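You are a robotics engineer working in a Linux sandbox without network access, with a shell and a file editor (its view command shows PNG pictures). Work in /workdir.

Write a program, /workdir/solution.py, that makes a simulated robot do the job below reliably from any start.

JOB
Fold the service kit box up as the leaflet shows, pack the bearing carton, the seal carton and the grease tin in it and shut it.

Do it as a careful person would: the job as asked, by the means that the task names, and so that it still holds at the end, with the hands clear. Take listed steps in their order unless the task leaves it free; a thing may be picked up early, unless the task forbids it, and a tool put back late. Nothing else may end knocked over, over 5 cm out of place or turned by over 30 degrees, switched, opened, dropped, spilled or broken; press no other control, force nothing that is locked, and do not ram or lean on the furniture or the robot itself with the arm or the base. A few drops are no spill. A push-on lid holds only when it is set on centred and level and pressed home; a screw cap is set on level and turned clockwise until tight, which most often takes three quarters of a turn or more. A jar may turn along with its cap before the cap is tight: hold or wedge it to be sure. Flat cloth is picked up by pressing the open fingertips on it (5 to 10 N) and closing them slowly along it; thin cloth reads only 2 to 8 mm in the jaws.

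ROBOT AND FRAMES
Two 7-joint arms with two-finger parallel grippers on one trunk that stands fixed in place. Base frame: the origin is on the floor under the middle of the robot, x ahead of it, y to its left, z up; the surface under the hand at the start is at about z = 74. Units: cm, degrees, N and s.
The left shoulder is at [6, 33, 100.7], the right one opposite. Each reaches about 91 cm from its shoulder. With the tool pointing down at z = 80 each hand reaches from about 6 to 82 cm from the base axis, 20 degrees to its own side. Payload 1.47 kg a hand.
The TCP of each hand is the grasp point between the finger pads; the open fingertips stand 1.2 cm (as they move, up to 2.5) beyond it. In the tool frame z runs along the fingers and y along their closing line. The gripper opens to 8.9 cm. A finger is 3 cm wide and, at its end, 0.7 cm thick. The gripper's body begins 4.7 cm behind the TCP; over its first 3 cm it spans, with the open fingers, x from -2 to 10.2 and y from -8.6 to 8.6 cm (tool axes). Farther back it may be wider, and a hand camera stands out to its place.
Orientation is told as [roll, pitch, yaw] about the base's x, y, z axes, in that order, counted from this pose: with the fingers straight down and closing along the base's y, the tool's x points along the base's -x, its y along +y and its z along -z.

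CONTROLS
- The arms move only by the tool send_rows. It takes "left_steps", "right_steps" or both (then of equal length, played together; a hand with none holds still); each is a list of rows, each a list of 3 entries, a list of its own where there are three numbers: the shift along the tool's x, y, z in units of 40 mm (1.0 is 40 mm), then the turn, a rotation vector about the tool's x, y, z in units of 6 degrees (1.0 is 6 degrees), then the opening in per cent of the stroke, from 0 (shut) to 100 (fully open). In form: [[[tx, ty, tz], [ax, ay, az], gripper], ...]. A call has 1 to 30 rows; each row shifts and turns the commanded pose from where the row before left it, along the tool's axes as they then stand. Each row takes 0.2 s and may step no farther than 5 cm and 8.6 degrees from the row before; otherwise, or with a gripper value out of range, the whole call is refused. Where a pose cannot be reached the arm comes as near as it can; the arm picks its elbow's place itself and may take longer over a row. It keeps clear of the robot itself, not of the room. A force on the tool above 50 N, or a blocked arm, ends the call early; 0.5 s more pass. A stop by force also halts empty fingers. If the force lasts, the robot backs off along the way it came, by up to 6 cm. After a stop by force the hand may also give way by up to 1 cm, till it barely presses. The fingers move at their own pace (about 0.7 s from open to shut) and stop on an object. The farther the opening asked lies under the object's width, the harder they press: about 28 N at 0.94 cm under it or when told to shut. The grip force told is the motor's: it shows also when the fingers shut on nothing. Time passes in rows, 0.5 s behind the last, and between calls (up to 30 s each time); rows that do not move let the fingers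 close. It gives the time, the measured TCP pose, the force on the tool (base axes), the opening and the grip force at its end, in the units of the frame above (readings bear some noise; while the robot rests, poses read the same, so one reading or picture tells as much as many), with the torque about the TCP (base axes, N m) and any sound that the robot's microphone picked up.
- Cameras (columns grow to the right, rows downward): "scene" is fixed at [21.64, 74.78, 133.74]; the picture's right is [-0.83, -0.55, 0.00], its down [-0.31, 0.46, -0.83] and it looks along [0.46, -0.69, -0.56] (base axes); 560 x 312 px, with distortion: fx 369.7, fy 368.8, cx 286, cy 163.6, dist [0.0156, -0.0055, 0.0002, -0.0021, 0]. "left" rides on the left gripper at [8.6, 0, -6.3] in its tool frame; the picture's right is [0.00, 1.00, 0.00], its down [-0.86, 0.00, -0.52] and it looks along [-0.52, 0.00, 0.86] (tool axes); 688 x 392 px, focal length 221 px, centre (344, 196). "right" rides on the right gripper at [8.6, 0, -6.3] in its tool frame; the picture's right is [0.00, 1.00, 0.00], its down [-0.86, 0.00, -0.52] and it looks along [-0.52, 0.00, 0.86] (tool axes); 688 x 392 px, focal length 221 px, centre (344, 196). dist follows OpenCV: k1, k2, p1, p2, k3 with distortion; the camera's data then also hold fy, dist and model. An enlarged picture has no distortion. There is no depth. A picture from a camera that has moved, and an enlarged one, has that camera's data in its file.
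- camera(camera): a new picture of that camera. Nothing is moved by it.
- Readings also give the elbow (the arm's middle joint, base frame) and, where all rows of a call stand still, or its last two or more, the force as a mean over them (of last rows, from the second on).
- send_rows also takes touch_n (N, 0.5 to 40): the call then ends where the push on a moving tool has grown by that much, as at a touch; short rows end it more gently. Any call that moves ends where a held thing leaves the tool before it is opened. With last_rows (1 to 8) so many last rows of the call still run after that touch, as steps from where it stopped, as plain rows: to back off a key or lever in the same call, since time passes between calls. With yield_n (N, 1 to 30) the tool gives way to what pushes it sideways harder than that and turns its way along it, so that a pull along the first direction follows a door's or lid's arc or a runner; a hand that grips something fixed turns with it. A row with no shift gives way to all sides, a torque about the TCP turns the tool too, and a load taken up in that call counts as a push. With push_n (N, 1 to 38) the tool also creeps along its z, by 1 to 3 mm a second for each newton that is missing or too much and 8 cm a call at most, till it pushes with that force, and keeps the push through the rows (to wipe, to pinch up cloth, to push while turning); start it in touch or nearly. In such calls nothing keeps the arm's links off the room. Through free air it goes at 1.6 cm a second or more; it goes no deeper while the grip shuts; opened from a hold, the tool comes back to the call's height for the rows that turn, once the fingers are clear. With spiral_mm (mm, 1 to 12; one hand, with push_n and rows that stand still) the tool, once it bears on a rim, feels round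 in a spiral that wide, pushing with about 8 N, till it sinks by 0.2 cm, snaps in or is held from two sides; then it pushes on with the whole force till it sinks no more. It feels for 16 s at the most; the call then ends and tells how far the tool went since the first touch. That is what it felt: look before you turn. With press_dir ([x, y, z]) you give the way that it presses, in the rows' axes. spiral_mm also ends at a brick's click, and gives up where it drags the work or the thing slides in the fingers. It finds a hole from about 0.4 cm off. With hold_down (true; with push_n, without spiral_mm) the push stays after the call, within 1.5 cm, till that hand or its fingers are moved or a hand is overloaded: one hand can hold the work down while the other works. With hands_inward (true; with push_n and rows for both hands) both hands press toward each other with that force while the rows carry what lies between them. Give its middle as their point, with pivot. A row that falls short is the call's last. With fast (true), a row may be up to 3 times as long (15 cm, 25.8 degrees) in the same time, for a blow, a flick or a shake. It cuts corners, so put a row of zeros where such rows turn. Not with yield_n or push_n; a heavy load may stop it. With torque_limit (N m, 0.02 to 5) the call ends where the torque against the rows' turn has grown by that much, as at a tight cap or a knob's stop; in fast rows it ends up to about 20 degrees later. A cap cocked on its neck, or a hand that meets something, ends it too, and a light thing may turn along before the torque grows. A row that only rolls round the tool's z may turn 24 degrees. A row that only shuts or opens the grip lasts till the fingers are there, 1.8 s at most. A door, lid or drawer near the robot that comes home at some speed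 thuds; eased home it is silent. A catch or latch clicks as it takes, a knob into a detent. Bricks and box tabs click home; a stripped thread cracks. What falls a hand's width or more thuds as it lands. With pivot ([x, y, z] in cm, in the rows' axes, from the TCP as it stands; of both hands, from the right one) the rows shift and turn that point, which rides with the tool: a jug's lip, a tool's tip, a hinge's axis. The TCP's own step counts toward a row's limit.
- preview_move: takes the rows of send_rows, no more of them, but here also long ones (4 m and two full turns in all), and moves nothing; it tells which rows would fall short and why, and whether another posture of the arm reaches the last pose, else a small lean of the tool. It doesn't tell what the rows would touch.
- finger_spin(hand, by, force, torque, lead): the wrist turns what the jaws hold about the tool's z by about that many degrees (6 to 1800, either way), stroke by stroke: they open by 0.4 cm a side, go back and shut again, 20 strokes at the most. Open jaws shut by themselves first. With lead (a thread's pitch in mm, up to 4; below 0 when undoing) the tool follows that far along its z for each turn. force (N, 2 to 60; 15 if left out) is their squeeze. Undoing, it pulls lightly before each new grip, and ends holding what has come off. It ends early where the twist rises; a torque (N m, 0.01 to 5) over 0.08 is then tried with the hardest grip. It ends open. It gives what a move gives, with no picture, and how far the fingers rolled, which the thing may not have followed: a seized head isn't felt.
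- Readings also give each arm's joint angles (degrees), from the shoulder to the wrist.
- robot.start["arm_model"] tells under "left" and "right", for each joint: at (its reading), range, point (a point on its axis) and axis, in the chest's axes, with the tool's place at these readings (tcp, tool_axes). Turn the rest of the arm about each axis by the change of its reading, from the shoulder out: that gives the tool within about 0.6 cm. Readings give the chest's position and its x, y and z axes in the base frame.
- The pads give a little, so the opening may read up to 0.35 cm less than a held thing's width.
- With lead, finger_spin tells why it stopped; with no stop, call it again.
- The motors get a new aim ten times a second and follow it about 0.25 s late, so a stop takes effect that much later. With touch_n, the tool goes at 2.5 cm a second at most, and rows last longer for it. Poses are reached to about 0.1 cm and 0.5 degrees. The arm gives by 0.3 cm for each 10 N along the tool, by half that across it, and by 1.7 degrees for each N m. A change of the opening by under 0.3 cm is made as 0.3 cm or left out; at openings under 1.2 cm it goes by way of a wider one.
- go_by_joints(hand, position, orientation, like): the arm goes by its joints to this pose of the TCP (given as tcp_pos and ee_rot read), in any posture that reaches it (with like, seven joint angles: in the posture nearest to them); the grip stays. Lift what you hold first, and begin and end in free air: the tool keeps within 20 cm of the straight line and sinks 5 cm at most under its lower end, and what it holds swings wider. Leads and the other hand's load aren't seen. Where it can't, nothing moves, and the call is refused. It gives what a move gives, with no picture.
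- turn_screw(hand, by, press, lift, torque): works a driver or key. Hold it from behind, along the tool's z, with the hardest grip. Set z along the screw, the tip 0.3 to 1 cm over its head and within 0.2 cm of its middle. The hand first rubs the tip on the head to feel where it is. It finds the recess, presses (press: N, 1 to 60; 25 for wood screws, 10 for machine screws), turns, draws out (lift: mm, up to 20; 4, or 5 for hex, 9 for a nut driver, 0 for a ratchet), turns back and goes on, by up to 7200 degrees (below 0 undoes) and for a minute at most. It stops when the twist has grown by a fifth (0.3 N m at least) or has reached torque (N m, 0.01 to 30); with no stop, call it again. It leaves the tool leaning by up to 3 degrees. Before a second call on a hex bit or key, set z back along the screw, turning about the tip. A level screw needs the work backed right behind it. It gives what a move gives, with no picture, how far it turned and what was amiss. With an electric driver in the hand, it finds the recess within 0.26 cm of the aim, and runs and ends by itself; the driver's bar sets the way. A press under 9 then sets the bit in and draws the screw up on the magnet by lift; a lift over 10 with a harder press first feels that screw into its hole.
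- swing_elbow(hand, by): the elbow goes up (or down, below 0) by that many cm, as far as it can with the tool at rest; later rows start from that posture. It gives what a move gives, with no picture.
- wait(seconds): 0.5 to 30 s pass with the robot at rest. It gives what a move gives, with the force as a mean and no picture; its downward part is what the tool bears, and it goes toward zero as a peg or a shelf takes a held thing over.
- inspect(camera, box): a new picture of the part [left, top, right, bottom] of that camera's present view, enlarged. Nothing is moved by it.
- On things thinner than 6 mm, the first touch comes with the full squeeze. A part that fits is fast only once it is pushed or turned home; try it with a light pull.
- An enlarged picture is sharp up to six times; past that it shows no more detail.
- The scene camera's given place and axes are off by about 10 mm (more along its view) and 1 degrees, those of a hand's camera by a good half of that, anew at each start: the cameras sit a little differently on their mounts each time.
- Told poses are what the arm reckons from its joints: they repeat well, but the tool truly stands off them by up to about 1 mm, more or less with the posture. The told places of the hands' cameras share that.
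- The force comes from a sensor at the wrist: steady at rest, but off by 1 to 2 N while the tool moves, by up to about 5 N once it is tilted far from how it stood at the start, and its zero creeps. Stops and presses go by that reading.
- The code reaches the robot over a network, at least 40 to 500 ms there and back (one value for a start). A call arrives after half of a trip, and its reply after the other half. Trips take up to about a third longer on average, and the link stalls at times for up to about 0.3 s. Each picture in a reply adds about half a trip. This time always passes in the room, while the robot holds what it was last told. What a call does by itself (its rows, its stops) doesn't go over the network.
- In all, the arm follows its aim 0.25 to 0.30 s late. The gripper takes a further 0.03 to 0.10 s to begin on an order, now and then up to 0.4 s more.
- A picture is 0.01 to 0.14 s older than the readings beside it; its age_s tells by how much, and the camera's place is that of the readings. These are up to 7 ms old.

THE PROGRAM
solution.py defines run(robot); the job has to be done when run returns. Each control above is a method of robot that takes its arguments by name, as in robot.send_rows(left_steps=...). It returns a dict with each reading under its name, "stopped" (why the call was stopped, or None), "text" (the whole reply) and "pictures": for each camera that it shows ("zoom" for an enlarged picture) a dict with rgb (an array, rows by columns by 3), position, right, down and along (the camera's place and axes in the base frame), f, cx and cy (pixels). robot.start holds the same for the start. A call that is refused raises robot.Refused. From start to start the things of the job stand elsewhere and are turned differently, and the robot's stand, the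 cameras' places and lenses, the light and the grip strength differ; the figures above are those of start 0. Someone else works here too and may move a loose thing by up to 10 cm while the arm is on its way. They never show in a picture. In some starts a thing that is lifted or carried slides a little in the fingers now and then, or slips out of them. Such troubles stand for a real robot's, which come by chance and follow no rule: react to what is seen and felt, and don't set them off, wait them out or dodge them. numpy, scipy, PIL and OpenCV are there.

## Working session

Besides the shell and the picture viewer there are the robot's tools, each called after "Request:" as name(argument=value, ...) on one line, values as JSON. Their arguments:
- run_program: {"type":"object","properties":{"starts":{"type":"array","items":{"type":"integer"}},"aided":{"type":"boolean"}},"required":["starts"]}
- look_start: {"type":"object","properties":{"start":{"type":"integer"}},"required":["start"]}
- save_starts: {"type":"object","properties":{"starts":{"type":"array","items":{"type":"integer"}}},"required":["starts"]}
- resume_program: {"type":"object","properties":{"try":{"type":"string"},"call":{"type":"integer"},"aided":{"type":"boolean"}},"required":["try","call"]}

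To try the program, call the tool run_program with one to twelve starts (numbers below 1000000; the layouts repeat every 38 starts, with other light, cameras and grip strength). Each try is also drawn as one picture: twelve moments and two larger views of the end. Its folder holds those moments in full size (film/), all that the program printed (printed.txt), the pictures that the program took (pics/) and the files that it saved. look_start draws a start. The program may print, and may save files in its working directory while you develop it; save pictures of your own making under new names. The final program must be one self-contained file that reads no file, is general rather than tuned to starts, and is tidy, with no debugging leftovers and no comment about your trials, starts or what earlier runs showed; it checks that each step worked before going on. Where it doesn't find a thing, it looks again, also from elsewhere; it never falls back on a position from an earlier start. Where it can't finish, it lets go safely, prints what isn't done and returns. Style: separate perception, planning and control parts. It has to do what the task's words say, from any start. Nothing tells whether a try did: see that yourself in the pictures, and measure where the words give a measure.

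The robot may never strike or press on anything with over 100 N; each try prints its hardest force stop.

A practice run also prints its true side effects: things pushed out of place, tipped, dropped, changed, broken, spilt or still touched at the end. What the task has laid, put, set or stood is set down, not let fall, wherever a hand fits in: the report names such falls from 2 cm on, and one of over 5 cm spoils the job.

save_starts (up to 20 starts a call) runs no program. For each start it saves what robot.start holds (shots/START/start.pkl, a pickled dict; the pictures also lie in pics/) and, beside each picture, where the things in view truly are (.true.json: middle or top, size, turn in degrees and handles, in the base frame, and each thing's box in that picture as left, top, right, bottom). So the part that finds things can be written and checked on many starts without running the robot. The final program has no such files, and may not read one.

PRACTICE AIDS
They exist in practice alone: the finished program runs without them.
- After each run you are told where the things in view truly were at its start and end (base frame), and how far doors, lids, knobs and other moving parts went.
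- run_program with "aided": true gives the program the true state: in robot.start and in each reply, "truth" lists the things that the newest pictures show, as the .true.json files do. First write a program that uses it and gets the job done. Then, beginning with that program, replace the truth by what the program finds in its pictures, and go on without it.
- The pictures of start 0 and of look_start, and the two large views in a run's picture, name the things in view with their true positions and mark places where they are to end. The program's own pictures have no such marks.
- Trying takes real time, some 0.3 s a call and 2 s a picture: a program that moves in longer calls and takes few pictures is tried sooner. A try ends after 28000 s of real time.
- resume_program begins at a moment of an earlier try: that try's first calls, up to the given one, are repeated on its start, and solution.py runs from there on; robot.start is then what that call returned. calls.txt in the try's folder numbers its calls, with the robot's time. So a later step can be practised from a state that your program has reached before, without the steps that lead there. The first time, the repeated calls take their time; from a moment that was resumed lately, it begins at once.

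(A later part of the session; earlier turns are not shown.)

```bash
cd /workdir; cat src/e_plan.py; cat tools/roll.py dev/roll.py tools/res.py
```

```text
# ======================================================================
# Planning: tool poses at the box
# ======================================================================

class Crease:
    """A cross-section through a level crease: s runs inward from it and z up from the table."""

    def __init__(self, origin, inward, camera, length):
        self.origin, self.inward, self.camera, self.length = origin, inward, camera, length

    def direction(self, q):
        return self.inward * q[0] + UP * q[1]

    def point(self, q):
        return self.origin + self.direction(q)

    def section(self, point):
        return vec((point - self.origin) @ self.inward, point[2] - self.origin[2])

    @staticmethod
    def on(angle, radius, out=CARD / 2):
        """A point on the outer face of the panel when it is folded by this angle."""
        return vec(-radius * cos(angle) - out * sin(angle), CARD / 2 + radius * sin(angle) - out * cos(angle))

    def grip(self, q, tilt=0.0, opening=0.0, offset=0.0):
        """The pose with the point that lies offset cm inward along the line of the fingertips at q."""
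        axes = tool_axes(-self.inward * sin(tilt) - UP * cos(tilt), self.camera)
        return tips_at(self.point(np.array(q) - offset * vec(cos(tilt), -sin(tilt))), axes, opening)

    def prod(self, q):
        """The pose with the inner corner of the shut fingertips at q."""
        return self.grip(q, offset=TIP_THICKNESS)

    def span(self, outer, inner):
        """The pose with one fingertip at each of two points."""
        gap = np.array(inner) - outer
        return self.grip(outer, -np.degrees(np.arctan2(gap[1], gap[0])), np.linalg.norm(gap), -np.linalg.norm(gap) / 2)


def crease_of(box, name):
    """The cross-section in which a panel is raised, with the camera on the working hand's side."""
    panel = PANELS[name]
    along, camera, length = {"side": ((0, -3), (0, -1), WALL), "wing": ((0, 22), (0, 1), WING_DEPTH),
                             "wall": ((0, 0), (1, 0), 8.15), "flap": ((0, 0), (1, 0), FLAP_DEPTH)}[name.split()[-1]]
    return Crease(box.point(*(panel.hinge[:2] + along)), -box.direction(*panel.outward), box.direction(*camera), length)


def leaning(box, lean, camera):
    """Tool axes with the wrist leaning by (u, v) for each cm of height and the camera toward (u, v)."""
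    return tool_axes(-UP - box.direction(*lean), box.direction(*camera))


def pressing(box, spot, lean, camera):
    """The pose in which the lowest corner of the shut fingertips stands on a spot.

    Close to the robot the hand leans outward, since a straight wrist cannot press evenly."""
    axes = leaning(box, (max(lean[0], np.interp(box.point(*spot)[0], (39, 48), (0.13, -0.12))), lean[1]), camera)
    return tips_at(box.point(*spot), axes, 0.0, -TIP_HALF_WIDTH * np.sign(axes[2, 0]) * (abs(axes[2, 0]) > 0.02))


def astride_side(box, k, v, lean, opening, outward=0.0):
    """The pose for pinching a side, leaning by degrees toward +v; outward tilts it with the side."""
    axes = leaning(box, (0, np.tan(np.radians(lean))), (0, np.sign(lean)))
    pose = tips_at(box.point(k * SIDE_U, v, 1.5 + TIP_HALF_WIDTH * abs(sin(lean))), axes, opening)
    return tilted_with_side(box, k, pose, outward)


def tilted_with_side(box, k, pose, degrees):
    return swung(pose, box.point(k * SIDE_U, 0, CARD / 2), np.cross(UP, box.direction(k, 0)), degrees)


def astride_front(box, k, opening):
    """The pose for pinching the front wall at one end, leaning toward that end."""
    return tips_at(box.point(6 * k, -EAR_V, 2.1), leaning(box, (0.36 * k, 0), (1, 0)), opening)


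def behind_ear(box, k, e, angle, gap=0.0):
    """The pose with one finger's back on an ear at this angle; past 90 the other finger backs the side."""
    hinge, axes = vec(k * SIDE_U, e * EAR_V), leaning(box, (0, 0), (0, e))
    along, outer = vec(-k * sin(angle), e * cos(angle)), vec(k * cos(angle), e * sin(angle))
    finger = hinge + 2.7 * along + outer * (CARD / 2 + gap + np.abs(outer) @ (TIP_THICKNESS / 2, TIP_HALF_WIDTH))
    face = finger[0] + k * TIP_THICKNESS / 2
    if angle > 90:
        opening = max(k * (hinge[0] - face) + CARD / 2 + np.interp(angle, (95, 125), (1.5, 0.05)) + gap, 0.3)
    else:
        opening = np.interp(angle, (0, 50), (1.5, 4.05 + gap))
    middle = box.point(face + k * opening / 2, finger[1], 2.3)
    return tips_at(tilted_with_side(box, k, (middle, axes), EAR_LEAN)[0],
                   tilted_with_side(box, k, (middle, axes), np.interp(angle, (60, 120), (0, EAR_LEAN)))[1], opening)


def behind_lid(box, wall, lid, radius, lean, gap=0.0):
    """The pose with the shut fingertips on the outside of the lid, radius cm from its crease."""
    along, outer = vec(0, cos(wall + lid), sin(wall + lid)), vec(0, sin(wall + lid), -cos(wall + lid))
    crease = vec(0, FRONT_V + WALL * cos(wall), CARD / 2 + WALL * sin(wall))
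    axes = leaning(box, (0, np.tan(np.radians(lean))), (0, -1))
    stand_off = CARD / 2 + gap + TIP_HALF_WIDTH * abs(axes[:, 0] @ box.direction(*outer))
    return tips_at(box.point(*(crease + radius * along + stand_off * outer)), axes)


# ======================================================================
# Planning: the work place, and ways for the blank and the things
# ======================================================================

EAR_LEAN = 7.0
SLOTS = {"bearing carton": (-3.3, -2.1), "seal carton": (3.6, -2.1), "grease tin": (0.0, 4.3)}
BLANK = (-13.0, -16.6), (13.0, 30.3)
WORK_ZONE = (-19.0, -28.0), (19.0, 39.0)
LID_ZONE = (-14.5, 5.0), (14.5, 36.0)
LOW_CARRY, WALL_CARRY, CARRY_HOVER = 2.6, 4.75, 12.0


class Bench:
    """The free room on the table, and the plans that depend on it."""

    def __init__(self, clear, edge):
        self.edge = edge
        self.room = cv2.distanceTransform(np.uint8(clear), cv2.DIST_L2, 5) * Ground.CELL
        cells = Ground.CORNER + Ground.CELL * np.argwhere(cv2.dilate(np.uint8(clear), np.ones((3, 3))) > clear)
        self.fence = cells[(cells[:, 0] > edge + 25) & (np.abs(cells[:, 1]) < 52)]

    def room_at(self, points):
        return self.room[tuple(Ground.cells(points).T)]

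    def work_place(self, lid_side):
        """Where the blank is folded: square to the robot, between both arms and clear of the leaflet."""
        ahead = self.fence[np.abs(self.fence[:, 1] - 2 * lid_side) < 24, 0]
        return vec(max(min(52.5, ahead.min(initial=99) - 21), self.edge + 14.8), -5.5 * lid_side, 0)

    def slide(self, box, goal):
        """Places on the way to the goal that keep the blank off the leaflet and on the table."""
        def way(pull, share):
            middle = box.place + (goal - box.place) * share + vec(pull, 0, 0)
            return [*np.linspace(box.place, middle, 9)[1:], *np.linspace(middle, goal, 13)[1:]]

        def cost(places):
            boxes = [box.at(place) for place in places]
            gap = min(outside(b.local(np.c_[self.fence, self.fence[:, :1]]), BLANK).min(initial=9) for b in boxes)
            nearest = min(b.point(u, v)[0] for b in boxes for u, v in ((-5, -3), (-5, 20)))
            return -10 * min(gap, 3) + 10 * max(self.edge + 2 - nearest, 0) + np.abs(np.diff(places, axis=0)[:, 0]).sum() / 10

        return min((way(pull, share) for pull in (0, -3, -6)
                    for share in ((0.4, 0.4, 0.4), (0.8, 0, 0), (0, 0, 0.8), (0.8, 0, 0.8))), key=cost)

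    def in_the_way(self, points, boxes):
        """Which points lie in the work zone of the last box or in the sweep of the others."""
        return np.any([outside(boxes[-1].local(points), WORK_ZONE) < 0]
                      + [outside(box.local(points), BLANK) < 4.5 for box in boxes], axis=0)

    def free_spot(self, thing, others, boxes):
        """A near and handy spot to which a thing can be put aside."""
        spots = np.array([(x, y, TABLE) for x in range(30, 67, 2) for y in range(-54, 55, 2)], float)
        good = self.room_at(spots) > 6.5
        for shift in (vec(0, 2.5, 0), vec(0, -2.5, 0), vec(2.5, 0, 0), vec(-2.5, 0, 0)):
            good &= ~self.in_the_way(spots + shift, boxes)
        for other in others:
            good &= np.linalg.norm(spots - other.foot, axis=1) > 10.5
        if not good.any():
            raise Trouble(f"there is no room to put the {thing.kind.name} aside")
        spots = spots[good]
        return spots[(np.linalg.norm(spots - thing.foot, axis=1) + 3 * np.maximum(36 - spots[:, 0], 0)).argmin()]

    def carry_ways(self, box, start, end):
        """The best ways for a thing's foot, with their costs: low over the table, round the raised lid, else over it."""
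        vias = [[], [vec(end[0], start[1], TABLE)]]
        for u in (15, -15, 19, -19):
            vias += [[box.point(u, 4.5)], [box.point(u, 36.5), box.point(u, 4.5)]]
        ways = []
        for via in vias:
            stops = [start, *via, end]
            points = np.vstack([np.linspace(a, b, int(np.linalg.norm(b - a) / 2.5) + 2) for a, b in zip(stops, stops[1:])])
            local, far = box.local(points), np.linalg.norm(points - start, axis=1) > 6
            near_walls = outside(local, BLANK if box.angles["back wall"] < 8 else ((-9.5, -8.5), (9.5, 9))) < 8
            points[:, 2] = TABLE + np.where(near_walls & (box.angles["far side"] > 8), WALL_CARRY, LOW_CARRY)
            over_lid = box.angles["back wall"] >= 8 and (outside(local, LID_ZONE) < 0).any()
            if over_lid:
                points[:, 2] = TABLE + 7 + 19 * sin(box.angles["back wall"])
            tight = np.maximum(4.5 - self.room_at(points[far]), 0).max(initial=0)
            close = max(34 - points[far, 0].min(initial=99), 0)
            ways.append((len(points) / 40 + 8 * over_lid + 0.3 * tight + 0.1 * close, points))
        return sorted(ways, key=lambda way: way[0])[:4]

    def obstacles(self, box, others):
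        frames = box.frames()
        clouds = [flat @ frames[name][0].T + frames[name][1] for name, (flat, _) in RIMS.items()]
        clouds = [cloud[cloud[:, 2] > TABLE + 0.6] for cloud in clouds]
        clouds += [np.c_[self.fence + (0.6 * z, 0), np.full(len(self.fence), TABLE + z)] for z in (1, 6, 11, 16)]
        for other in others:
            top = other.corners()[len(other.corners()) // 2:]
            clouds += [top + (np.roll(top, 1, 0) - top) * share for share in (0, 0.25, 0.5, 0.75)]
        return np.vstack(clouds)


def clear_of_walls(box, thing):
    """A thing on its edge, with its foot shifted to where both open fingers come down on its own side of the walls."""
    axes, side = turn(UP, thing.yaw), np.sign(outside(box.local(thing.foot), WALLS))
    fingers = np.array(list(product((-1, 1), (-1, 1), (0,)))) * (TIP_HALF_WIDTH, thing.kind.width / 2 + 1.7, 0)

    def merit(shift):
        room = side * outside(box.local(thing.foot + (shift + fingers) @ axes.T), WALLS)
        return np.minimum(room, 0.8).sum() - 0.1 * np.linalg.norm(shift)

    shifts = [vec(out, along, 0) for out in np.arange(0, 1.1, 0.2) for along in np.arange(-1.2, 1.3, 0.2)]
    return Thing(thing.kind, thing.foot + axes @ max(shifts, key=merit), thing.yaw, on_edge=True)


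class Carry:
    """A way of taking a thing: held low by its sides, with the hand leaning about its closing line."""

    def __init__(self, thing, yaw, end_yaw, lean, way, goal):
        self.thing, self.yaw, self.end_yaw, self.lean, self.way, self.goal = thing, yaw, end_yaw, lean, way, goal
        self.width = thing.kind.width
        self.axes = tool_axes(vec(-sin(lean), 0, -cos(lean)), vec(1, 0, 0))

    def pose(self, foot, share=0.0):
        """The pose with the thing's foot at a place and this share of the turn made."""
        axes = turn(UP, self.yaw + share * wrap(self.end_yaw - self.yaw)) @ self.axes
        across = 0.0 if self.thing.on_edge else np.clip(self.lean / 35, -1.1, 1.1)
        height = 1.9 if self.thing.on_edge else 0.25 + (TIP_HALF_WIDTH - abs(across)) * abs(sin(self.lean))
        return tips_at(foot + UP * height, axes, self.width, across)[:2]

    def landing(self):
        """The pose just over the goal. A thing on its edge is tipped there so far that it will lie top up."""
        pose = self.pose(self.goal + UP * 1.3, 1)
        return swung(pose, pose[0], pose[1][:, 1], 2.7 * self.lean * self.thing.on_edge)

    def route(self):
        shares = np.interp(range(len(self.way)), (1, np.clip(len(self.way) - 1, 2, 8)), (0, 1))
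        return [self.pose(point, share) for point, share in zip(self.way, shares)] + [self.pose(self.way[-1], 1)]

    def poses(self, foot):
        """All that the hand goes through, from over the thing to over the goal."""
        grab, release = self.pose(foot), raised(self.landing(), -1.3)
        return [raised(grab, CARRY_HOVER), grab, *self.route()[1:-1:2], release, raised(release, CARRY_HOVER)]

    def crowding(self, poses, obstacles):
        """How much room the hand lacks at the start, at the goal and on the way."""
        rooms = (hand_clearance(poses[1], self.width + 2, obstacles), hand_clearance(poses[-2], self.width + 0.9, obstacles),
                 min(hand_clearance(raised(pose, 0.6), self.width, obstacles) for pose in poses[2:-2]))
        return np.maximum(1.2 - np.array(rooms), 0).sum()


def hand_clearance(pose, opening, obstacles):
    """The least distance from the open hand to any of these points."""
    local = (obstacles - pose[0]) @ pose[1]
    local = local[(np.abs(local[:, :2]) < 13).all(1)]
    local[:, 1] = np.abs(local[:, 1])
    parts = (((-1.5, opening / 2, -1), (1.5, opening / 2 + 1, 2.5)), ((-1.6, 0, -4.7), (1.6, opening / 2 + 3.2, -1)),
             ((-2, -1, -9), (10.2, 8.6, -4.7)), ((-5, -1, -25), (5, 5, -9)))
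    return min(outside(local, part).min(initial=9) for part in parts)


def stretches(arm, poses):
    return np.array([np.linalg.norm(arm.model.reach(*pose)) for pose in poses])


def strain(arm, poses):
    """How near an arm comes to the ends of its joints in these poses."""
    stretch, postures = stretches(arm, poses), []
    for i in sorted({0, 1, stretch.argmin(), stretch.argmax(), len(poses) // 2, len(poses) - 2}):
        postures.append(arm.model.posture(*poses[i]))
        if postures[-1] is None:
            return np.inf
    elbow, wrist, roll = np.array(postures)[:, [3, 5, 6]].T
    return (max(np.abs(roll).max() - 140, 0) / 10 + 20 * (np.ptp(roll) > 220) + max(15 - wrist.min(), 0) / 10
            + max(elbow.max() - 166, 0) / 5 + max(40 - elbow.min(), 0) / 4)


def plan_transfer(arms, bench, box, thing, others, goal, goal_yaw):
    """Choose the hand and the way of taking a thing to a goal; goal_yaw lines its sides up there."""
    obstacles, options = bench.obstacles(box, others), []
    yaws = np.arange(0, 360, 30) if thing.kind.round else thing.yaw + np.arange(0, 360, 90)
    leans = (0, 10, -10, 18, -20) + (-30, -40, -50) * int(thing.foot[0] > 68)
    grips = [(thing.yaw, 20), (thing.yaw + 180, -20)] if thing.on_edge else product(yaws, leans)
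    grips = [(yaw, lean) for yaw, lean in grips if abs(wrap(yaw)) < 140]
    for (cost, way), (yaw, lean) in product(bench.carry_ways(box, thing.foot, goal), grips):
        for swing in (0,) if goal_yaw is None else (goal_yaw - yaw) % 90 - vec(0, 90):
            carry = Carry(thing, yaw, yaw + swing, lean, way, goal)
            poses = carry.poses(thing.foot)
            awkward = abs(lean) / 60 + (abs(wrap(yaw)) + abs(wrap(yaw + swing)) + 2 * abs(swing)) / 600
            for arm in arms:
                stretch, crossing = stretches(arm, poses).max(), max(-arm.side * thing.foot[1] - 5, 0)
                if stretch < 72.5 and (crowding := carry.crowding(poses, obstacles)) < 5:
                    options.append((cost + awkward + crowding + max(stretch - 69, 0) / 2 + crossing / 5, arm, carry, poses))
    best, least = None, 15
    for cost, arm, carry, poses in sorted(options, key=lambda option: option[0])[:60]:
        if cost < least and (total := cost + strain(arm, poses)) < least:
            best, least = (arm, carry), total
    if not best:
        raise Trouble(f"the {thing.kind.name} is out of reach")
    return best
# roll.py RUN_startN [nth]: the calls of one roll in the crease's section
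import sys,re,numpy as np
d='/workdir/runs/'+sys.argv[1]; nth=int(sys.argv[2]) if len(sys.argv)>2 else 0
ends=[int(x) for x in re.findall(r'^roll_front@(\d+)',open(d+'/dev.txt').read(),re.M)]
a,b=ends[nth]-int(sys.argv[3] if len(sys.argv)>3 else 12),ends[nth]
for e in re.split(r'\n(?=\d)',open(d+'/log.txt').read()):
    L=e.split('\n'); n=int(L[0].split()[0])
    if a<=n<=b and 'send_rows' in L[0]:
        h='l' if "'left'" in L[0] else 'r'; l=L[1 if h=='l' else 2]
        g=lambda k:np.array(eval(re.search(k+r'=(\[.*?\])',l).group(1)))
        p,r,F=g('p'),g(' r'),g('F'); w=float(re.search(r'w=([\d.]+)',l).group(1))
        pl=[float(x) for x in re.search(r'\[(.*?)\]',L[3]).group(1).split()]; ls=1 if h=='r' else -1
        yaw=np.radians(pl[2]); v=np.array([-np.sin(yaw),np.cos(yaw)])*ls
        s=(p[:2]-pl[:2])@v+8.15; t=np.radians(abs(r[0])); tl=np.sqrt(5.5**2-(3.546-(8.88-w)/2)**2)-3.004
        c=np.array([s,p[2]-74])+tl*np.array([np.sin(t),-np.cos(t)]); k=w/2*np.array([np.cos(t),np.sin(t)])
        st=dict(re.findall(r'(\w+)=(-?\d+)',L[3]))
        print(n,'rows',re.search(r"', (\d+)",L[0]).group(1),'tilt %.0f w %.2f'%(abs(r[0]),w),'out',(c-k).round(2),'in',(c+k).round(2),'Fs %.1f Fz %.1f'%(F[:2]@v,F[2]),*[st.get(x,0) for x in('FW','WT','IW')])
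def _roll(j):
    j.roll_front(j.hold_for("front wall"))
# res.py run look FIRST LAST [more lines]: build solution.py to resume at that look
import sys,glob,pickle,subprocess
run,n=sys.argv[1],int(sys.argv[2])
d=f'/workdir/runs/{run}' if '_' in run else glob.glob(f'/workdir/runs/{int(run):03d}_*')[0]
st=pickle.load(open(f'{d}/look{n:04d}.pkl','rb'))[10]
subprocess.run(['/workdir/mk.sh',f"RESUME='{pickle.dumps(st).hex()}'; N0={n}; FIRST={sys.argv[3]}; LAST={sys.argv[4]}",*sys.argv[5:]],check=True); print(d.split('/')[-1],n)
```

```bash
cd /workdir; ls runs | tail -30; grep -n "roll_front\|hook_front\|seat_front\|locking" runs/075_start113/dev.txt runs/075_start89/dev.txt runs/075_start95/dev.txt; for n in 0 1 2; do echo "-- 113 #$n"; python3 tools/roll.py 075_start113 $n 14; done
```

```text
068_start12
069_start12
070_start12
071_start113
071_start76
071_start77
071_start78
071_start79
071_start81
071_start82
071_start83
071_start84
071_start85
071_start91
071_start98
072_start82
073_start82
074_start82
075_start113
075_start84
075_start86
075_start87
075_start88
075_start89
075_start90
075_start92
075_start93
075_start94
075_start95
075_start96
runs/075_start113/dev.txt:37:hook_front@286 105  | fS=90 nS=90 fFE=84 nFE=84 fBE=83 nBE=83 FW=35 WT=37 
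runs/075_start113/dev.txt:39:roll_front@304  | fS=92 nS=92 fFE=90 nFE=90 fBE=83 nBE=83 FW=90 WT=70 IW=106 
runs/075_start113/dev.txt:41:seat_front@317 4.02 | fS=92 nS=92 fFE=88 nFE=88 fBE=83 nBE=83 FW=51 WT=51 IW=62 
runs/075_start113/dev.txt:43:locking the front wall: it is not locked yet
runs/075_start113/dev.txt:48:roll_front@352  | fS=92 nS=92 fFE=88 nFE=88 fBE=83 nBE=83 FW=52 WT=49 IW=64 
runs/075_start113/dev.txt:50:locking the front wall: it is not locked yet
runs/075_start113/dev.txt:54:hook_front@375 113  | fS=92 nS=92 fFE=88 nFE=88 fBE=83 nBE=83 FW=52 WT=49 IW=64 
runs/075_start113/dev.txt:56:roll_front@393  | fS=92 nS=92 fFE=88 nFE=88 fBE=83 nBE=83 FW=52 WT=50 IW=65 
runs/075_start113/dev.txt:58:locking the front wall: it is not locked yet
runs/075_start113/dev.txt:63:roll_front@428  | fS=92 nS=92 fFE=88 nFE=88 fBE=83 nBE=83 FW=52 WT=51 IW=65 
runs/075_start113/dev.txt:65:locking the front wall: it is not locked yet
runs/075_start113/dev.txt:69:roll_front@462  | fS=92 nS=92 fFE=88 nFE=88 fBE=83 nBE=83 FW=52 WT=50 IW=65 
runs/075_start113/dev.txt:71:locking the front wall: it is not locked yet
runs/075_start113/dev.txt:75:hook_front@485 125  | fS=92 nS=92 fFE=88 nFE=88 fBE=83 nBE=83 FW=47 WT=50 IW=65 
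runs/075_start113/dev.txt:80:roll_front@506  | fS=92 nS=92 fFE=88 nFE=88 fBE=83 nBE=83 FW=52 WT=46 IW=63 
runs/075_start113/dev.txt:82:locking the front wall: it is not locked yet
runs/075_start113/dev.txt:84:Stopped: locking the front wall did not work. Not done: roll the front wall over and lock it; fold the wings and the flap; fold the back wall; pack the cartons and the tin; shut the lid.
runs/075_start89/dev.txt:40:hook_front@312 105  | fS=89 nS=89 fFE=85 nFE=84 fBE=83 nBE=82 FW=38 WT=37 
runs/075_start89/dev.txt:44:roll_front@332  | fS=92 nS=92 fFE=88 nFE=88 fBE=83 nBE=82 FW=51 WT=49 IW=60 
runs/075_start89/dev.txt:46:locking the front wall: it is not locked yet
runs/075_start89/dev.txt:51:roll_front@367  | fS=92 nS=92 fFE=88 nFE=88 fBE=83 nBE=82 FW=52 WT=50 IW=62 
runs/075_start89/dev.txt:53:locking the front wall: it is not locked yet
runs/075_start89/dev.txt:57:hook_front@390 113  | fS=92 nS=92 fFE=88 nFE=88 fBE=83 nBE=82 FW=51 WT=50 IW=62 
runs/075_start89/dev.txt:60:roll_front@409  | fS=92 nS=92 fFE=88 nFE=88 fBE=83 nBE=82 FW=52 WT=48 IW=64 
runs/075_start89/dev.txt:62:locking the front wall: it is not locked yet
runs/075_start89/dev.txt:67:roll_front@444  | fS=92 nS=92 fFE=90 nFE=90 fBE=83 nBE=82 FW=90 WT=71 IW=107 
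runs/075_start89/dev.txt:69:seat_front@457 4.23 | fS=92 nS=92 fFE=90 nFE=90 fBE=83 nBE=82 FW=89 WT=73 IW=105 
runs/075_start89/dev.txt:71:locking the front wall: it is not locked yet
runs/075_start89/dev.txt:75:seat_front@488 4.12 | fS=92 nS=92 fFE=90 nFE=90 fBE=83 nBE=82 FW=90 WT=72 IW=106 
runs/075_start95/dev.txt:48:hook_front@333 105  | fS=89 nS=89 fFE=84 nFE=84 fBE=82 nBE=84 FW=38 WT=38 
runs/075_start95/dev.txt:50:roll_front@351  | fS=90 nS=90 fFE=90 nFE=90 fBE=82 nBE=84 FW=89 WT=79 IW=100 
runs/075_start95/dev.txt:53:seat_front@364 3.38 | fS=90 nS=90 fFE=90 nFE=90 fBE=82 nBE=84 FW=89 WT=87 IW=92 
runs/075_start95/dev.txt:55:locking the front wall: it is not locked yet
runs/075_start95/dev.txt:59:seat_front@395 4.01 | fS=90 nS=90 fFE=90 nFE=90 fBE=82 nBE=84 FW=89 WT=94 IW=85 
runs/075_start95/dev.txt:86:seat_front@571 4.02 | fS=89 nS=90 fFE=90 nFE=90 fBE=82 nBE=84 FW=89 WT=92 IW=87 BW=20 fW=100 nW=101 FL=46 
-- 113 #0
291 rows 19 tilt 58 w 8.68 out [-0.64  3.33] in [ 4.   10.66] Fs -4.7 Fz 0.8 80 38 0
292 rows 14 tilt 64 w 4.69 out [-1.04  3.29] in [0.98 7.53] Fs -7.5 Fz 8.4 73 45 0
293 rows 23 tilt 11 w 3.89 out [-0.72  2.23] in [3.1  2.97] Fs -4.0 Fz 11.0 76 63 60
294 rows 3 tilt 0 w 3.27 out [-0.29  1.98] in [2.98 1.99] Fs -0.3 Fz 5.7 88 39 96
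295 rows 3 tilt 0 w 2.97 out [-0.16  1.55] in [2.81 1.55] Fs -1.0 Fz 8.2 91 39 102
296 rows 3 tilt 0 w 2.84 out [-0.13  1.2 ] in [2.71 1.21] Fs -1.8 Fz 13.7 91 43 100
297 rows 3 tilt 0 w 2.44 out [-0.18  0.47] in [2.26 0.47] Fs -1.9 Fz 2.3 89 69 86
298 rows 3 tilt 0 w 2.15 out [-0.21  0.43] in [1.94 0.43] Fs -1.0 Fz 0.0 89 72 88
299 rows 3 tilt 0 w 1.68 out [-0.18  0.66] in [1.5  0.67] Fs -2.4 Fz -0.1 89 74 94
300 rows 3 tilt 0 w 1.52 out [-0.19  0.67] in [1.33 0.68] Fs 1.5 Fz -1.2 89 74 97
301 rows 3 tilt 0 w 0.92 out [-0.17  0.74] in [0.75 0.74] Fs 0.5 Fz 0.0 90 70 110
302 rows 3 tilt 0 w 0.92 out [-0.19  0.74] in [0.73 0.74] Fs 3.4 Fz -0.1 90 70 110
303 rows 6 tilt 0 w 3.96 out [-1.54  0.54] in [2.42 0.54] Fs -0.3 Fz -0.1 90 70 106
304 rows 2 tilt 0 w 3.96 out [-1.59  6.56] in [2.37 6.56] Fs -0.5 Fz -0.4 90 70 106
-- 113 #1
338 rows 19 tilt 58 w 8.68 out [-0.42  3.35] in [ 4.22 10.68] Fs -4.0 Fz -0.8 84 51 62
339 rows 14 tilt 20 w 3.76 out [-0.41  3.33] in [3.11 4.64] Fs -2.8 Fz -0.4 85 51 62
340 rows 12 tilt 11 w 2.87 out [-0.14  1.82] in [2.67 2.37] Fs -3.8 Fz 3.7 89 62 72
341 rows 3 tilt 0 w 2.71 out [-0.13  1.75] in [2.58 1.76] Fs -3.6 Fz 2.8 90 67 76
342 rows 3 tilt 0 w 2.64 out [-0.19  1.24] in [2.45 1.24] Fs -2.2 Fz -0.2 89 70 80
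343 rows 1 tilt 0 w 2.64 out [-0.18  1.21] in [2.46 1.22] Fs -3.8 Fz 4.0 90 70 80
344 rows 3 tilt 0 w 2.61 out [-0.17  0.59] in [2.44 0.59] Fs -2.6 Fz 2.7 89 70 81
345 rows 3 tilt 0 w 2.41 out [-0.19  0.48] in [2.22 0.48] Fs -3.3 Fz 2.8 89 70 85
346 rows 3 tilt 0 w 2.21 out [-0.18  0.52] in [2.03 0.52] Fs -2.3 Fz -2.2 89 70 89
347 rows 3 tilt 0 w 1.75 out [-0.16  0.62] in [1.59 0.63] Fs -2.7 Fz -3.7 89 71 95
348 rows 3 tilt 0 w 1.49 out [-0.19  0.67] in [1.3  0.68] Fs -3.2 Fz -4.5 89 72 100
349 rows 3 tilt 0 w 0.92 out [-0.14  0.68] in [0.78 0.68] Fs -2.8 Fz -4.9 90 70 110
350 rows 3 tilt 0 w 0.92 out [-0.15  0.68] in [0.77 0.68] Fs 2.2 Fz -6.7 90 70 110
351 rows 6 tilt 0 w 4.03 out [-1.48  0.58] in [2.55 0.6 ] Fs 0.5 Fz 0.4 85 67 80
352 rows 2 tilt 0 w 3.99 out [-1.47  6.59] in [2.52 6.6 ] Fs -0.3 Fz -0.4 52 49 64
-- 113 #2
380 rows 19 tilt 58 w 8.65 out [-0.6   3.37] in [ 4.02 10.68] Fs -4.3 Fz 0.3 81 49 64
381 rows 14 tilt 20 w 3.73 out [-0.52  3.34] in [2.97 4.64] Fs -3.2 Fz 0.0 82 49 64
382 rows 12 tilt 11 w 2.81 out [-0.29  1.77] in [2.47 2.3 ] Fs -3.6 Fz 3.0 85 63 75
383 rows 3 tilt 0 w 2.64 out [-0.18  1.7 ] in [2.46 1.7 ] Fs -1.9 Fz 1.9 89 64 81
384 rows 3 tilt 0 w 2.61 out [-0.19  1.21] in [2.42 1.21] Fs -1.9 Fz 3.2 89 69 82
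385 rows 3 tilt 0 w 2.61 out [-0.28  0.47] in [2.33 0.47] Fs -1.1 Fz 2.2 87 70 84
386 rows 3 tilt 0 w 2.38 out [-0.21  0.39] in [2.17 0.39] Fs -1.3 Fz -0.6 89 70 87
387 rows 3 tilt 0 w 2.21 out [-0.17  0.38] in [2.04 0.39] Fs -1.2 Fz -1.0 89 70 90
388 rows 3 tilt 0 w 1.58 out [-0.16  0.62] in [1.42 0.63] Fs -1.3 Fz -3.5 89 71 98
389 rows 3 tilt 0 w 1.45 out [-0.17  0.72] in [1.28 0.73] Fs 1.6 Fz -5.5 89 72 99
390 rows 3 tilt 0 w 1.06 out [-0.19  0.76] in [0.87 0.76] Fs 1.9 Fz -4.2 90 70 109
391 rows 3 tilt 0 w 0.92 out [-0.17  0.73] in [0.75 0.73] Fs 5.0 Fz -5.5 90 70 110
392 rows 6 tilt 0 w 4.03 out [-1.57  0.55] in [2.46 0.57] Fs 0.8 Fz 0.5 86 68 81
393 rows 2 tilt 0 w 3.99 out [-1.57  6.46] in [2.42 6.49] Fs -0.1 Fz 0.6 52 50 65
```

```bash
cd /workdir; for n in 0 1 2 3 4; do echo "-- 89 #$n"; python3 tools/roll.py 075_start89 $n 14; done; echo; for s in 84 86 87; do echo "-- $s"; python3 tools/roll.py 075_start$s 0 14; done
```

```text
-- 89 #0
318 rows 14 tilt 60 w 4.68 out [-1.05  3.25] in [1.32 7.28] Fs -6.0 Fz 7.3 72 50 0
319 rows 21 tilt 14 w 3.93 out [-0.74  2.06] in [3.08 3.  ] Fs -3.5 Fz 10.2 74 69 53
320 rows 3 tilt 0 w 3.07 out [-0.46  1.54] in [2.61 1.54] Fs -1.9 Fz -0.3 85 48 96
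321 rows 3 tilt 0 w 2.52 out [-0.18  1.22] in [2.34 1.22] Fs -0.7 Fz 0.0 89 73 78
322 rows 1 tilt 0 w 2.55 out [-0.19  1.22] in [2.36 1.22] Fs -2.5 Fz 3.4 89 73 78
323 rows 3 tilt 0 w 2.55 out [-0.19  0.6 ] in [2.36 0.61] Fs -2.4 Fz 3.2 89 75 79
324 rows 3 tilt 0 w 2.44 out [-0.17  0.53] in [2.27 0.54] Fs -2.3 Fz 2.7 89 75 81
325 rows 3 tilt 0 w 2.29 out [-0.17  0.48] in [2.12 0.5 ] Fs -0.1 Fz -3.0 89 75 84
326 rows 3 tilt 0 w 1.79 out [-0.18  0.69] in [1.61 0.7 ] Fs -1.0 Fz -1.8 89 75 91
327 rows 1 tilt 0 w 1.77 out [-0.18  0.71] in [1.59 0.72] Fs -1.2 Fz -4.1 88 75 91
328 rows 3 tilt 0 w 1.56 out [-0.18  0.75] in [1.38 0.75] Fs 0.4 Fz -0.3 89 74 95
329 rows 3 tilt 0 w 1.20 out [-0.16  0.77] in [1.04 0.77] Fs 2.4 Fz -1.6 89 70 105
330 rows 3 tilt 0 w 0.91 out [-0.13  0.8 ] in [0.78 0.8 ] Fs 3.9 Fz -1.7 90 70 110
331 rows 6 tilt 0 w 4.00 out [-1.43  0.65] in [2.57 0.65] Fs 1.1 Fz 0.7 85 69 78
332 rows 2 tilt 0 w 4.00 out [-1.54  6.65] in [2.46 6.65] Fs 0.2 Fz 0.0 51 49 60
-- 89 #1
353 rows 19 tilt 58 w 8.63 out [-0.7   3.35] in [ 3.91 10.64] Fs -2.2 Fz -0.1 78 49 60
354 rows 14 tilt 20 w 3.69 out [-0.66  3.31] in [2.8  4.59] Fs -2.1 Fz -1.3 80 49 60
355 rows 12 tilt 11 w 2.96 out [-0.37  1.69] in [2.53 2.27] Fs -1.8 Fz 2.0 82 64 74
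356 rows 3 tilt 0 w 2.73 out [-0.37  1.63] in [2.36 1.64] Fs -1.5 Fz 2.0 86 67 81
357 rows 3 tilt 0 w 2.60 out [-0.34  1.08] in [2.26 1.08] Fs -1.0 Fz 2.4 87 72 81
358 rows 1 tilt 0 w 2.65 out [-0.36  1.07] in [2.29 1.07] Fs -0.3 Fz 1.8 86 72 81
359 rows 3 tilt 0 w 2.47 out [-0.29  0.33] in [2.18 0.34] Fs 0.2 Fz 1.0 87 72 85
360 rows 3 tilt 0 w 2.47 out [-0.3   0.33] in [2.17 0.34] Fs 0.9 Fz 0.1 87 72 85
361 rows 3 tilt 0 w 2.24 out [-0.26  0.35] in [1.98 0.37] Fs 2.6 Fz -0.2 87 71 89
362 rows 3 tilt 0 w 1.77 out [-0.23  0.68] in [1.54 0.69] Fs 2.5 Fz -0.7 88 71 96
363 rows 3 tilt 0 w 1.43 out [-0.14  0.68] in [1.29 0.69] Fs 4.7 Fz 0.1 89 73 99
364 rows 3 tilt 0 w 1.12 out [-0.15  0.71] in [0.97 0.72] Fs 4.8 Fz -0.3 90 70 107
365 rows 3 tilt 0 w 0.96 out [-0.16  0.73] in [0.8  0.73] Fs 7.3 Fz -0.1 90 70 110
366 rows 6 tilt 0 w 4.00 out [-1.63  0.51] in [2.37 0.54] Fs 1.5 Fz 0.6 86 69 83
367 rows 2 tilt 0 w 3.95 out [-1.58  6.43] in [2.37 6.45] Fs -0.1 Fz 0.0 52 50 62
-- 89 #2
395 rows 19 tilt 58 w 8.63 out [-0.46  3.36] in [ 4.13 10.67] Fs -3.0 Fz -1.1 82 50 62
396 rows 14 tilt 20 w 3.69 out [-0.46  3.29] in [3.   4.57] Fs -2.2 Fz -1.3 84 50 62
397 rows 12 tilt 11 w 2.89 out [-0.26  1.81] in [2.57 2.37] Fs -3.6 Fz 2.8 86 63 73
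398 rows 3 tilt 0 w 2.68 out [-0.16  1.74] in [2.52 1.74] Fs -3.6 Fz 3.4 89 67 77
399 rows 3 tilt 0 w 2.65 out [-0.17  1.14] in [2.48 1.15] Fs -1.7 Fz -0.1 89 70 80
400 rows 1 tilt 0 w 2.65 out [-0.17  1.13] in [2.48 1.14] Fs -2.0 Fz 3.1 89 70 80
401 rows 3 tilt 0 w 2.60 out [-0.16  0.48] in [2.44 0.49] Fs -1.6 Fz 2.6 89 70 82
402 rows 3 tilt 0 w 2.39 out [-0.14  0.41] in [2.25 0.42] Fs -1.4 Fz 0.1 89 70 86
403 rows 3 tilt 0 w 2.24 out [-0.19  0.42] in [2.05 0.42] Fs -1.6 Fz 0.0 89 69 90
404 rows 3 tilt 0 w 1.79 out [-0.15  0.64] in [1.64 0.65] Fs -2.3 Fz 0.4 89 70 96
405 rows 3 tilt 0 w 1.48 out [-0.17  0.72] in [1.31 0.73] Fs -1.5 Fz 0.3 89 73 98
406 rows 3 tilt 0 w 1.20 out [-0.17  0.75] in [1.03 0.75] Fs 1.3 Fz 0.3 89 70 105
407 rows 3 tilt 0 w 0.91 out [-0.13  0.78] in [0.78 0.78] Fs 4.6 Fz 0.0 90 70 110
408 rows 6 tilt 0 w 4.00 out [-1.48  0.51] in [2.52 0.52] Fs 1.4 Fz 0.5 85 68 81
409 rows 2 tilt 0 w 3.95 out [-1.46  6.52] in [2.49 6.52] Fs -0.3 Fz 0.5 52 48 64
-- 89 #3
430 rows 19 tilt 58 w 8.63 out [-0.81  3.37] in [ 3.79 10.68] Fs -2.7 Fz -0.4 77 48 64
431 rows 14 tilt 20 w 3.69 out [-0.83  3.3 ] in [2.62 4.6 ] Fs -2.2 Fz -1.0 77 48 64
432 rows 12 tilt 11 w 2.96 out [-0.34  1.74] in [2.56 2.3 ] Fs 0.0 Fz 0.9 82 58 80
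433 rows 1 tilt 11 w 2.96 out [-0.36  1.68] in [2.54 2.26] Fs 1.6 Fz 3.3 82 58 81
434 rows 3 tilt 0 w 2.73 out [-0.41  1.61] in [2.32 1.63] Fs 1.6 Fz 2.2 85 60 88
435 rows 3 tilt 0 w 2.68 out [-0.5   1.03] in [2.18 1.05] Fs 0.9 Fz 2.0 87 67 88
436 rows 3 tilt 0 w 2.44 out [-0.38  0.39] in [2.06 0.4 ] Fs 1.8 Fz 0.6 87 69 89
437 rows 3 tilt 0 w 2.44 out [-0.43  0.36] in [2.01 0.37] Fs 1.8 Fz 1.2 87 69 90
438 rows 3 tilt 0 w 2.21 out [-0.34  0.31] in [1.87 0.33] Fs 3.6 Fz -2.1 88 69 93
439 rows 3 tilt 0 w 1.77 out [-0.41  0.51] in [1.36 0.51] Fs 2.5 Fz -1.4 89 69 101
440 rows 3 tilt 0 w 1.35 out [-0.2   0.67] in [1.15 0.68] Fs 4.8 Fz -2.1 89 71 103
441 rows 3 tilt 1 w 1.12 out [-0.14  0.67] in [0.98 0.68] Fs 6.3 Fz 0.0 90 70 107
442 rows 3 tilt 0 w 0.96 out [-0.19  0.66] in [0.77 0.66] Fs 7.9 Fz 0.0 90 70 110
443 rows 6 tilt 0 w 3.95 out [-1.75  0.42] in [2.2  0.44] Fs -0.3 Fz 0.4 90 71 108
444 rows 2 tilt 0 w 3.95 out [-1.84  6.51] in [2.11 6.53] Fs -0.2 Fz 0.1 90 71 107
-- 89 #4

-- 84
310 rows 14 tilt 65 w 3.80 out [-0.58  3.29] in [1.04 6.73] Fs -1.0 Fz 2.1 81 43 0
311 rows 23 tilt 11 w 2.92 out [-0.18  1.96] in [2.68 2.52] Fs -0.9 Fz 7.8 87 98 28
312 rows 3 tilt 0 w 2.76 out [-0.22  1.95] in [2.54 1.96] Fs -2.8 Fz 6.7 88 98 40
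313 rows 3 tilt 0 w 2.68 out [-0.19  1.54] in [2.49 1.56] Fs 0.4 Fz -0.3 89 98 46
314 rows 1 tilt 0 w 2.64 out [-0.18  1.51] in [2.46 1.51] Fs -0.7 Fz 7.0 89 98 47
315 rows 3 tilt 0 w 2.60 out [-0.15  0.77] in [2.45 0.77] Fs -0.4 Fz 6.4 89 98 53
316 rows 3 tilt 0 w 2.44 out [-0.14  0.68] in [2.3  0.69] Fs 0.2 Fz 4.5 89 98 57
317 rows 3 tilt 0 w 2.40 out [-0.2   0.68] in [2.2  0.69] Fs 1.7 Fz -2.6 89 97 59
318 rows 3 tilt 1 w 2.24 out [-0.19  0.68] in [2.05 0.7 ] Fs 2.6 Fz -6.1 88 92 68
319 rows 3 tilt 0 w 1.72 out [-0.22  0.73] in [1.5  0.74] Fs 2.3 Fz -6.8 88 77 91
320 rows 3 tilt 0 w 0.96 out [-0.15  0.88] in [0.81 0.88] Fs -1.2 Fz -2.0 90 79 102
321 rows 1 tilt 0 w 0.96 out [-0.14  0.88] in [0.82 0.88] Fs -1.5 Fz -5.0 90 79 102
322 rows 3 tilt 0 w 0.96 out [-0.17  0.89] in [0.79 0.89] Fs 2.3 Fz -0.6 90 79 102
323 rows 6 tilt 0 w 3.96 out [-1.42  0.84] in [2.54 0.85] Fs -0.4 Fz -0.2 89 80 99
324 rows 2 tilt 0 w 3.96 out [-1.46  6.83] in [2.5  6.84] Fs -0.0 Fz 0.1 89 80 99
-- 86
328 rows 19 tilt 58 w 8.65 out [-0.43  3.27] in [ 4.18 10.59] Fs -2.7 Fz -1.2 83 37 0
329 rows 14 tilt 65 w 3.87 out [-0.48  3.37] in [1.16 6.88] Fs -2.4 Fz 0.6 83 39 0
330 rows 23 tilt 11 w 2.99 out [-0.07  1.99] in [2.86 2.57] Fs -2.4 Fz 7.2 91 98 24
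331 rows 3 tilt 0 w 2.84 out [-0.13  1.97] in [2.71 1.97] Fs -3.4 Fz 8.6 91 98 36
332 rows 3 tilt 0 w 2.68 out [-0.14  1.45] in [2.54 1.45] Fs -2.9 Fz 9.4 91 98 45
333 rows 3 tilt 0 w 2.68 out [-0.14  0.84] in [2.54 0.84] Fs -3.5 Fz 8.4 91 98 51
334 rows 3 tilt 0 w 2.53 out [-0.12  0.71] in [2.41 0.72] Fs -3.6 Fz 7.6 90 98 55
335 rows 3 tilt 0 w 2.44 out [-0.15  0.72] in [2.29 0.73] Fs -0.5 Fz 0.5 90 97 57
336 rows 3 tilt 1 w 2.29 out [-0.2   0.71] in [2.09 0.73] Fs 0.6 Fz -0.1 88 96 62
337 rows 3 tilt 1 w 1.96 out [-0.19  0.78] in [1.77 0.81] Fs 1.6 Fz -0.1 88 84 80
338 rows 3 tilt 0 w 1.32 out [-0.16  0.79] in [1.16 0.79] Fs 0.6 Fz -0.3 89 71 102
339 rows 3 tilt 0 w 0.97 out [-0.19  0.84] in [0.78 0.84] Fs 1.9 Fz -0.3 90 71 109
340 rows 6 tilt 0 w 3.96 out [-1.27  0.8 ] in [2.69 0.8 ] Fs 0.1 Fz 0.2 89 78 100
341 rows 2 tilt 0 w 3.96 out [-1.31  6.81] in [2.65 6.81] Fs 0.2 Fz 0.3 89 79 100
-- 87
310 rows 19 tilt 58 w 8.68 out [-0.52  3.34] in [ 4.11 10.69] Fs -3.2 Fz 0.4 82 37 0
311 rows 14 tilt 65 w 3.92 out [-0.55  3.29] in [1.13 6.83] Fs -2.5 Fz 0.3 81 42 0
312 rows 23 tilt 11 w 3.08 out [-0.14  1.94] in [2.88 2.54] Fs 0.3 Fz 5.9 90 98 24
313 rows 3 tilt 0 w 2.60 out [-0.14  1.91] in [2.46 1.92] Fs -3.4 Fz 7.8 90 98 40
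314 rows 3 tilt 0 w 2.56 out [-0.14  1.41] in [2.42 1.42] Fs -1.2 Fz 7.8 90 98 46
315 rows 3 tilt 0 w 2.56 out [-0.15  0.69] in [2.41 0.7 ] Fs -1.2 Fz 5.3 90 98 54
316 rows 3 tilt 0 w 2.44 out [-0.15  0.69] in [2.29 0.7 ] Fs -0.6 Fz 3.5 90 98 56
317 rows 3 tilt 0 w 2.36 out [-0.2   0.68] in [2.16 0.7 ] Fs 0.7 Fz -3.2 89 97 59
318 rows 3 tilt 0 w 2.00 out [-0.26  0.74] in [1.74 0.75] Fs 0.8 Fz -5.1 88 84 78
319 rows 3 tilt 0 w 1.56 out [-0.26  0.82] in [1.3  0.83] Fs 0.8 Fz -5.3 89 74 96
320 rows 3 tilt 0 w 0.96 out [-0.18  0.86] in [0.78 0.86] Fs -1.0 Fz -5.1 90 73 107
321 rows 3 tilt 0 w 0.96 out [-0.21  0.86] in [0.75 0.86] Fs 2.6 Fz -7.3 90 73 107
322 rows 6 tilt 0 w 4.04 out [-1.48  0.75] in [2.56 0.75] Fs 0.0 Fz 0.1 89 78 101
323 rows 2 tilt 0 w 4.04 out [-1.59  6.7 ] in [2.45 6.7 ] Fs 0.0 Fz -0.3 89 78 101Traceback (most recent call last):
  File "/workdir/tools/roll.py", line 5, in <module>
    a,b=ends[nth]-int(sys.argv[3] if len(sys.argv)>3 else 12),ends[nth]
        ~~~~^^^^^
IndexError: list index out of range
```

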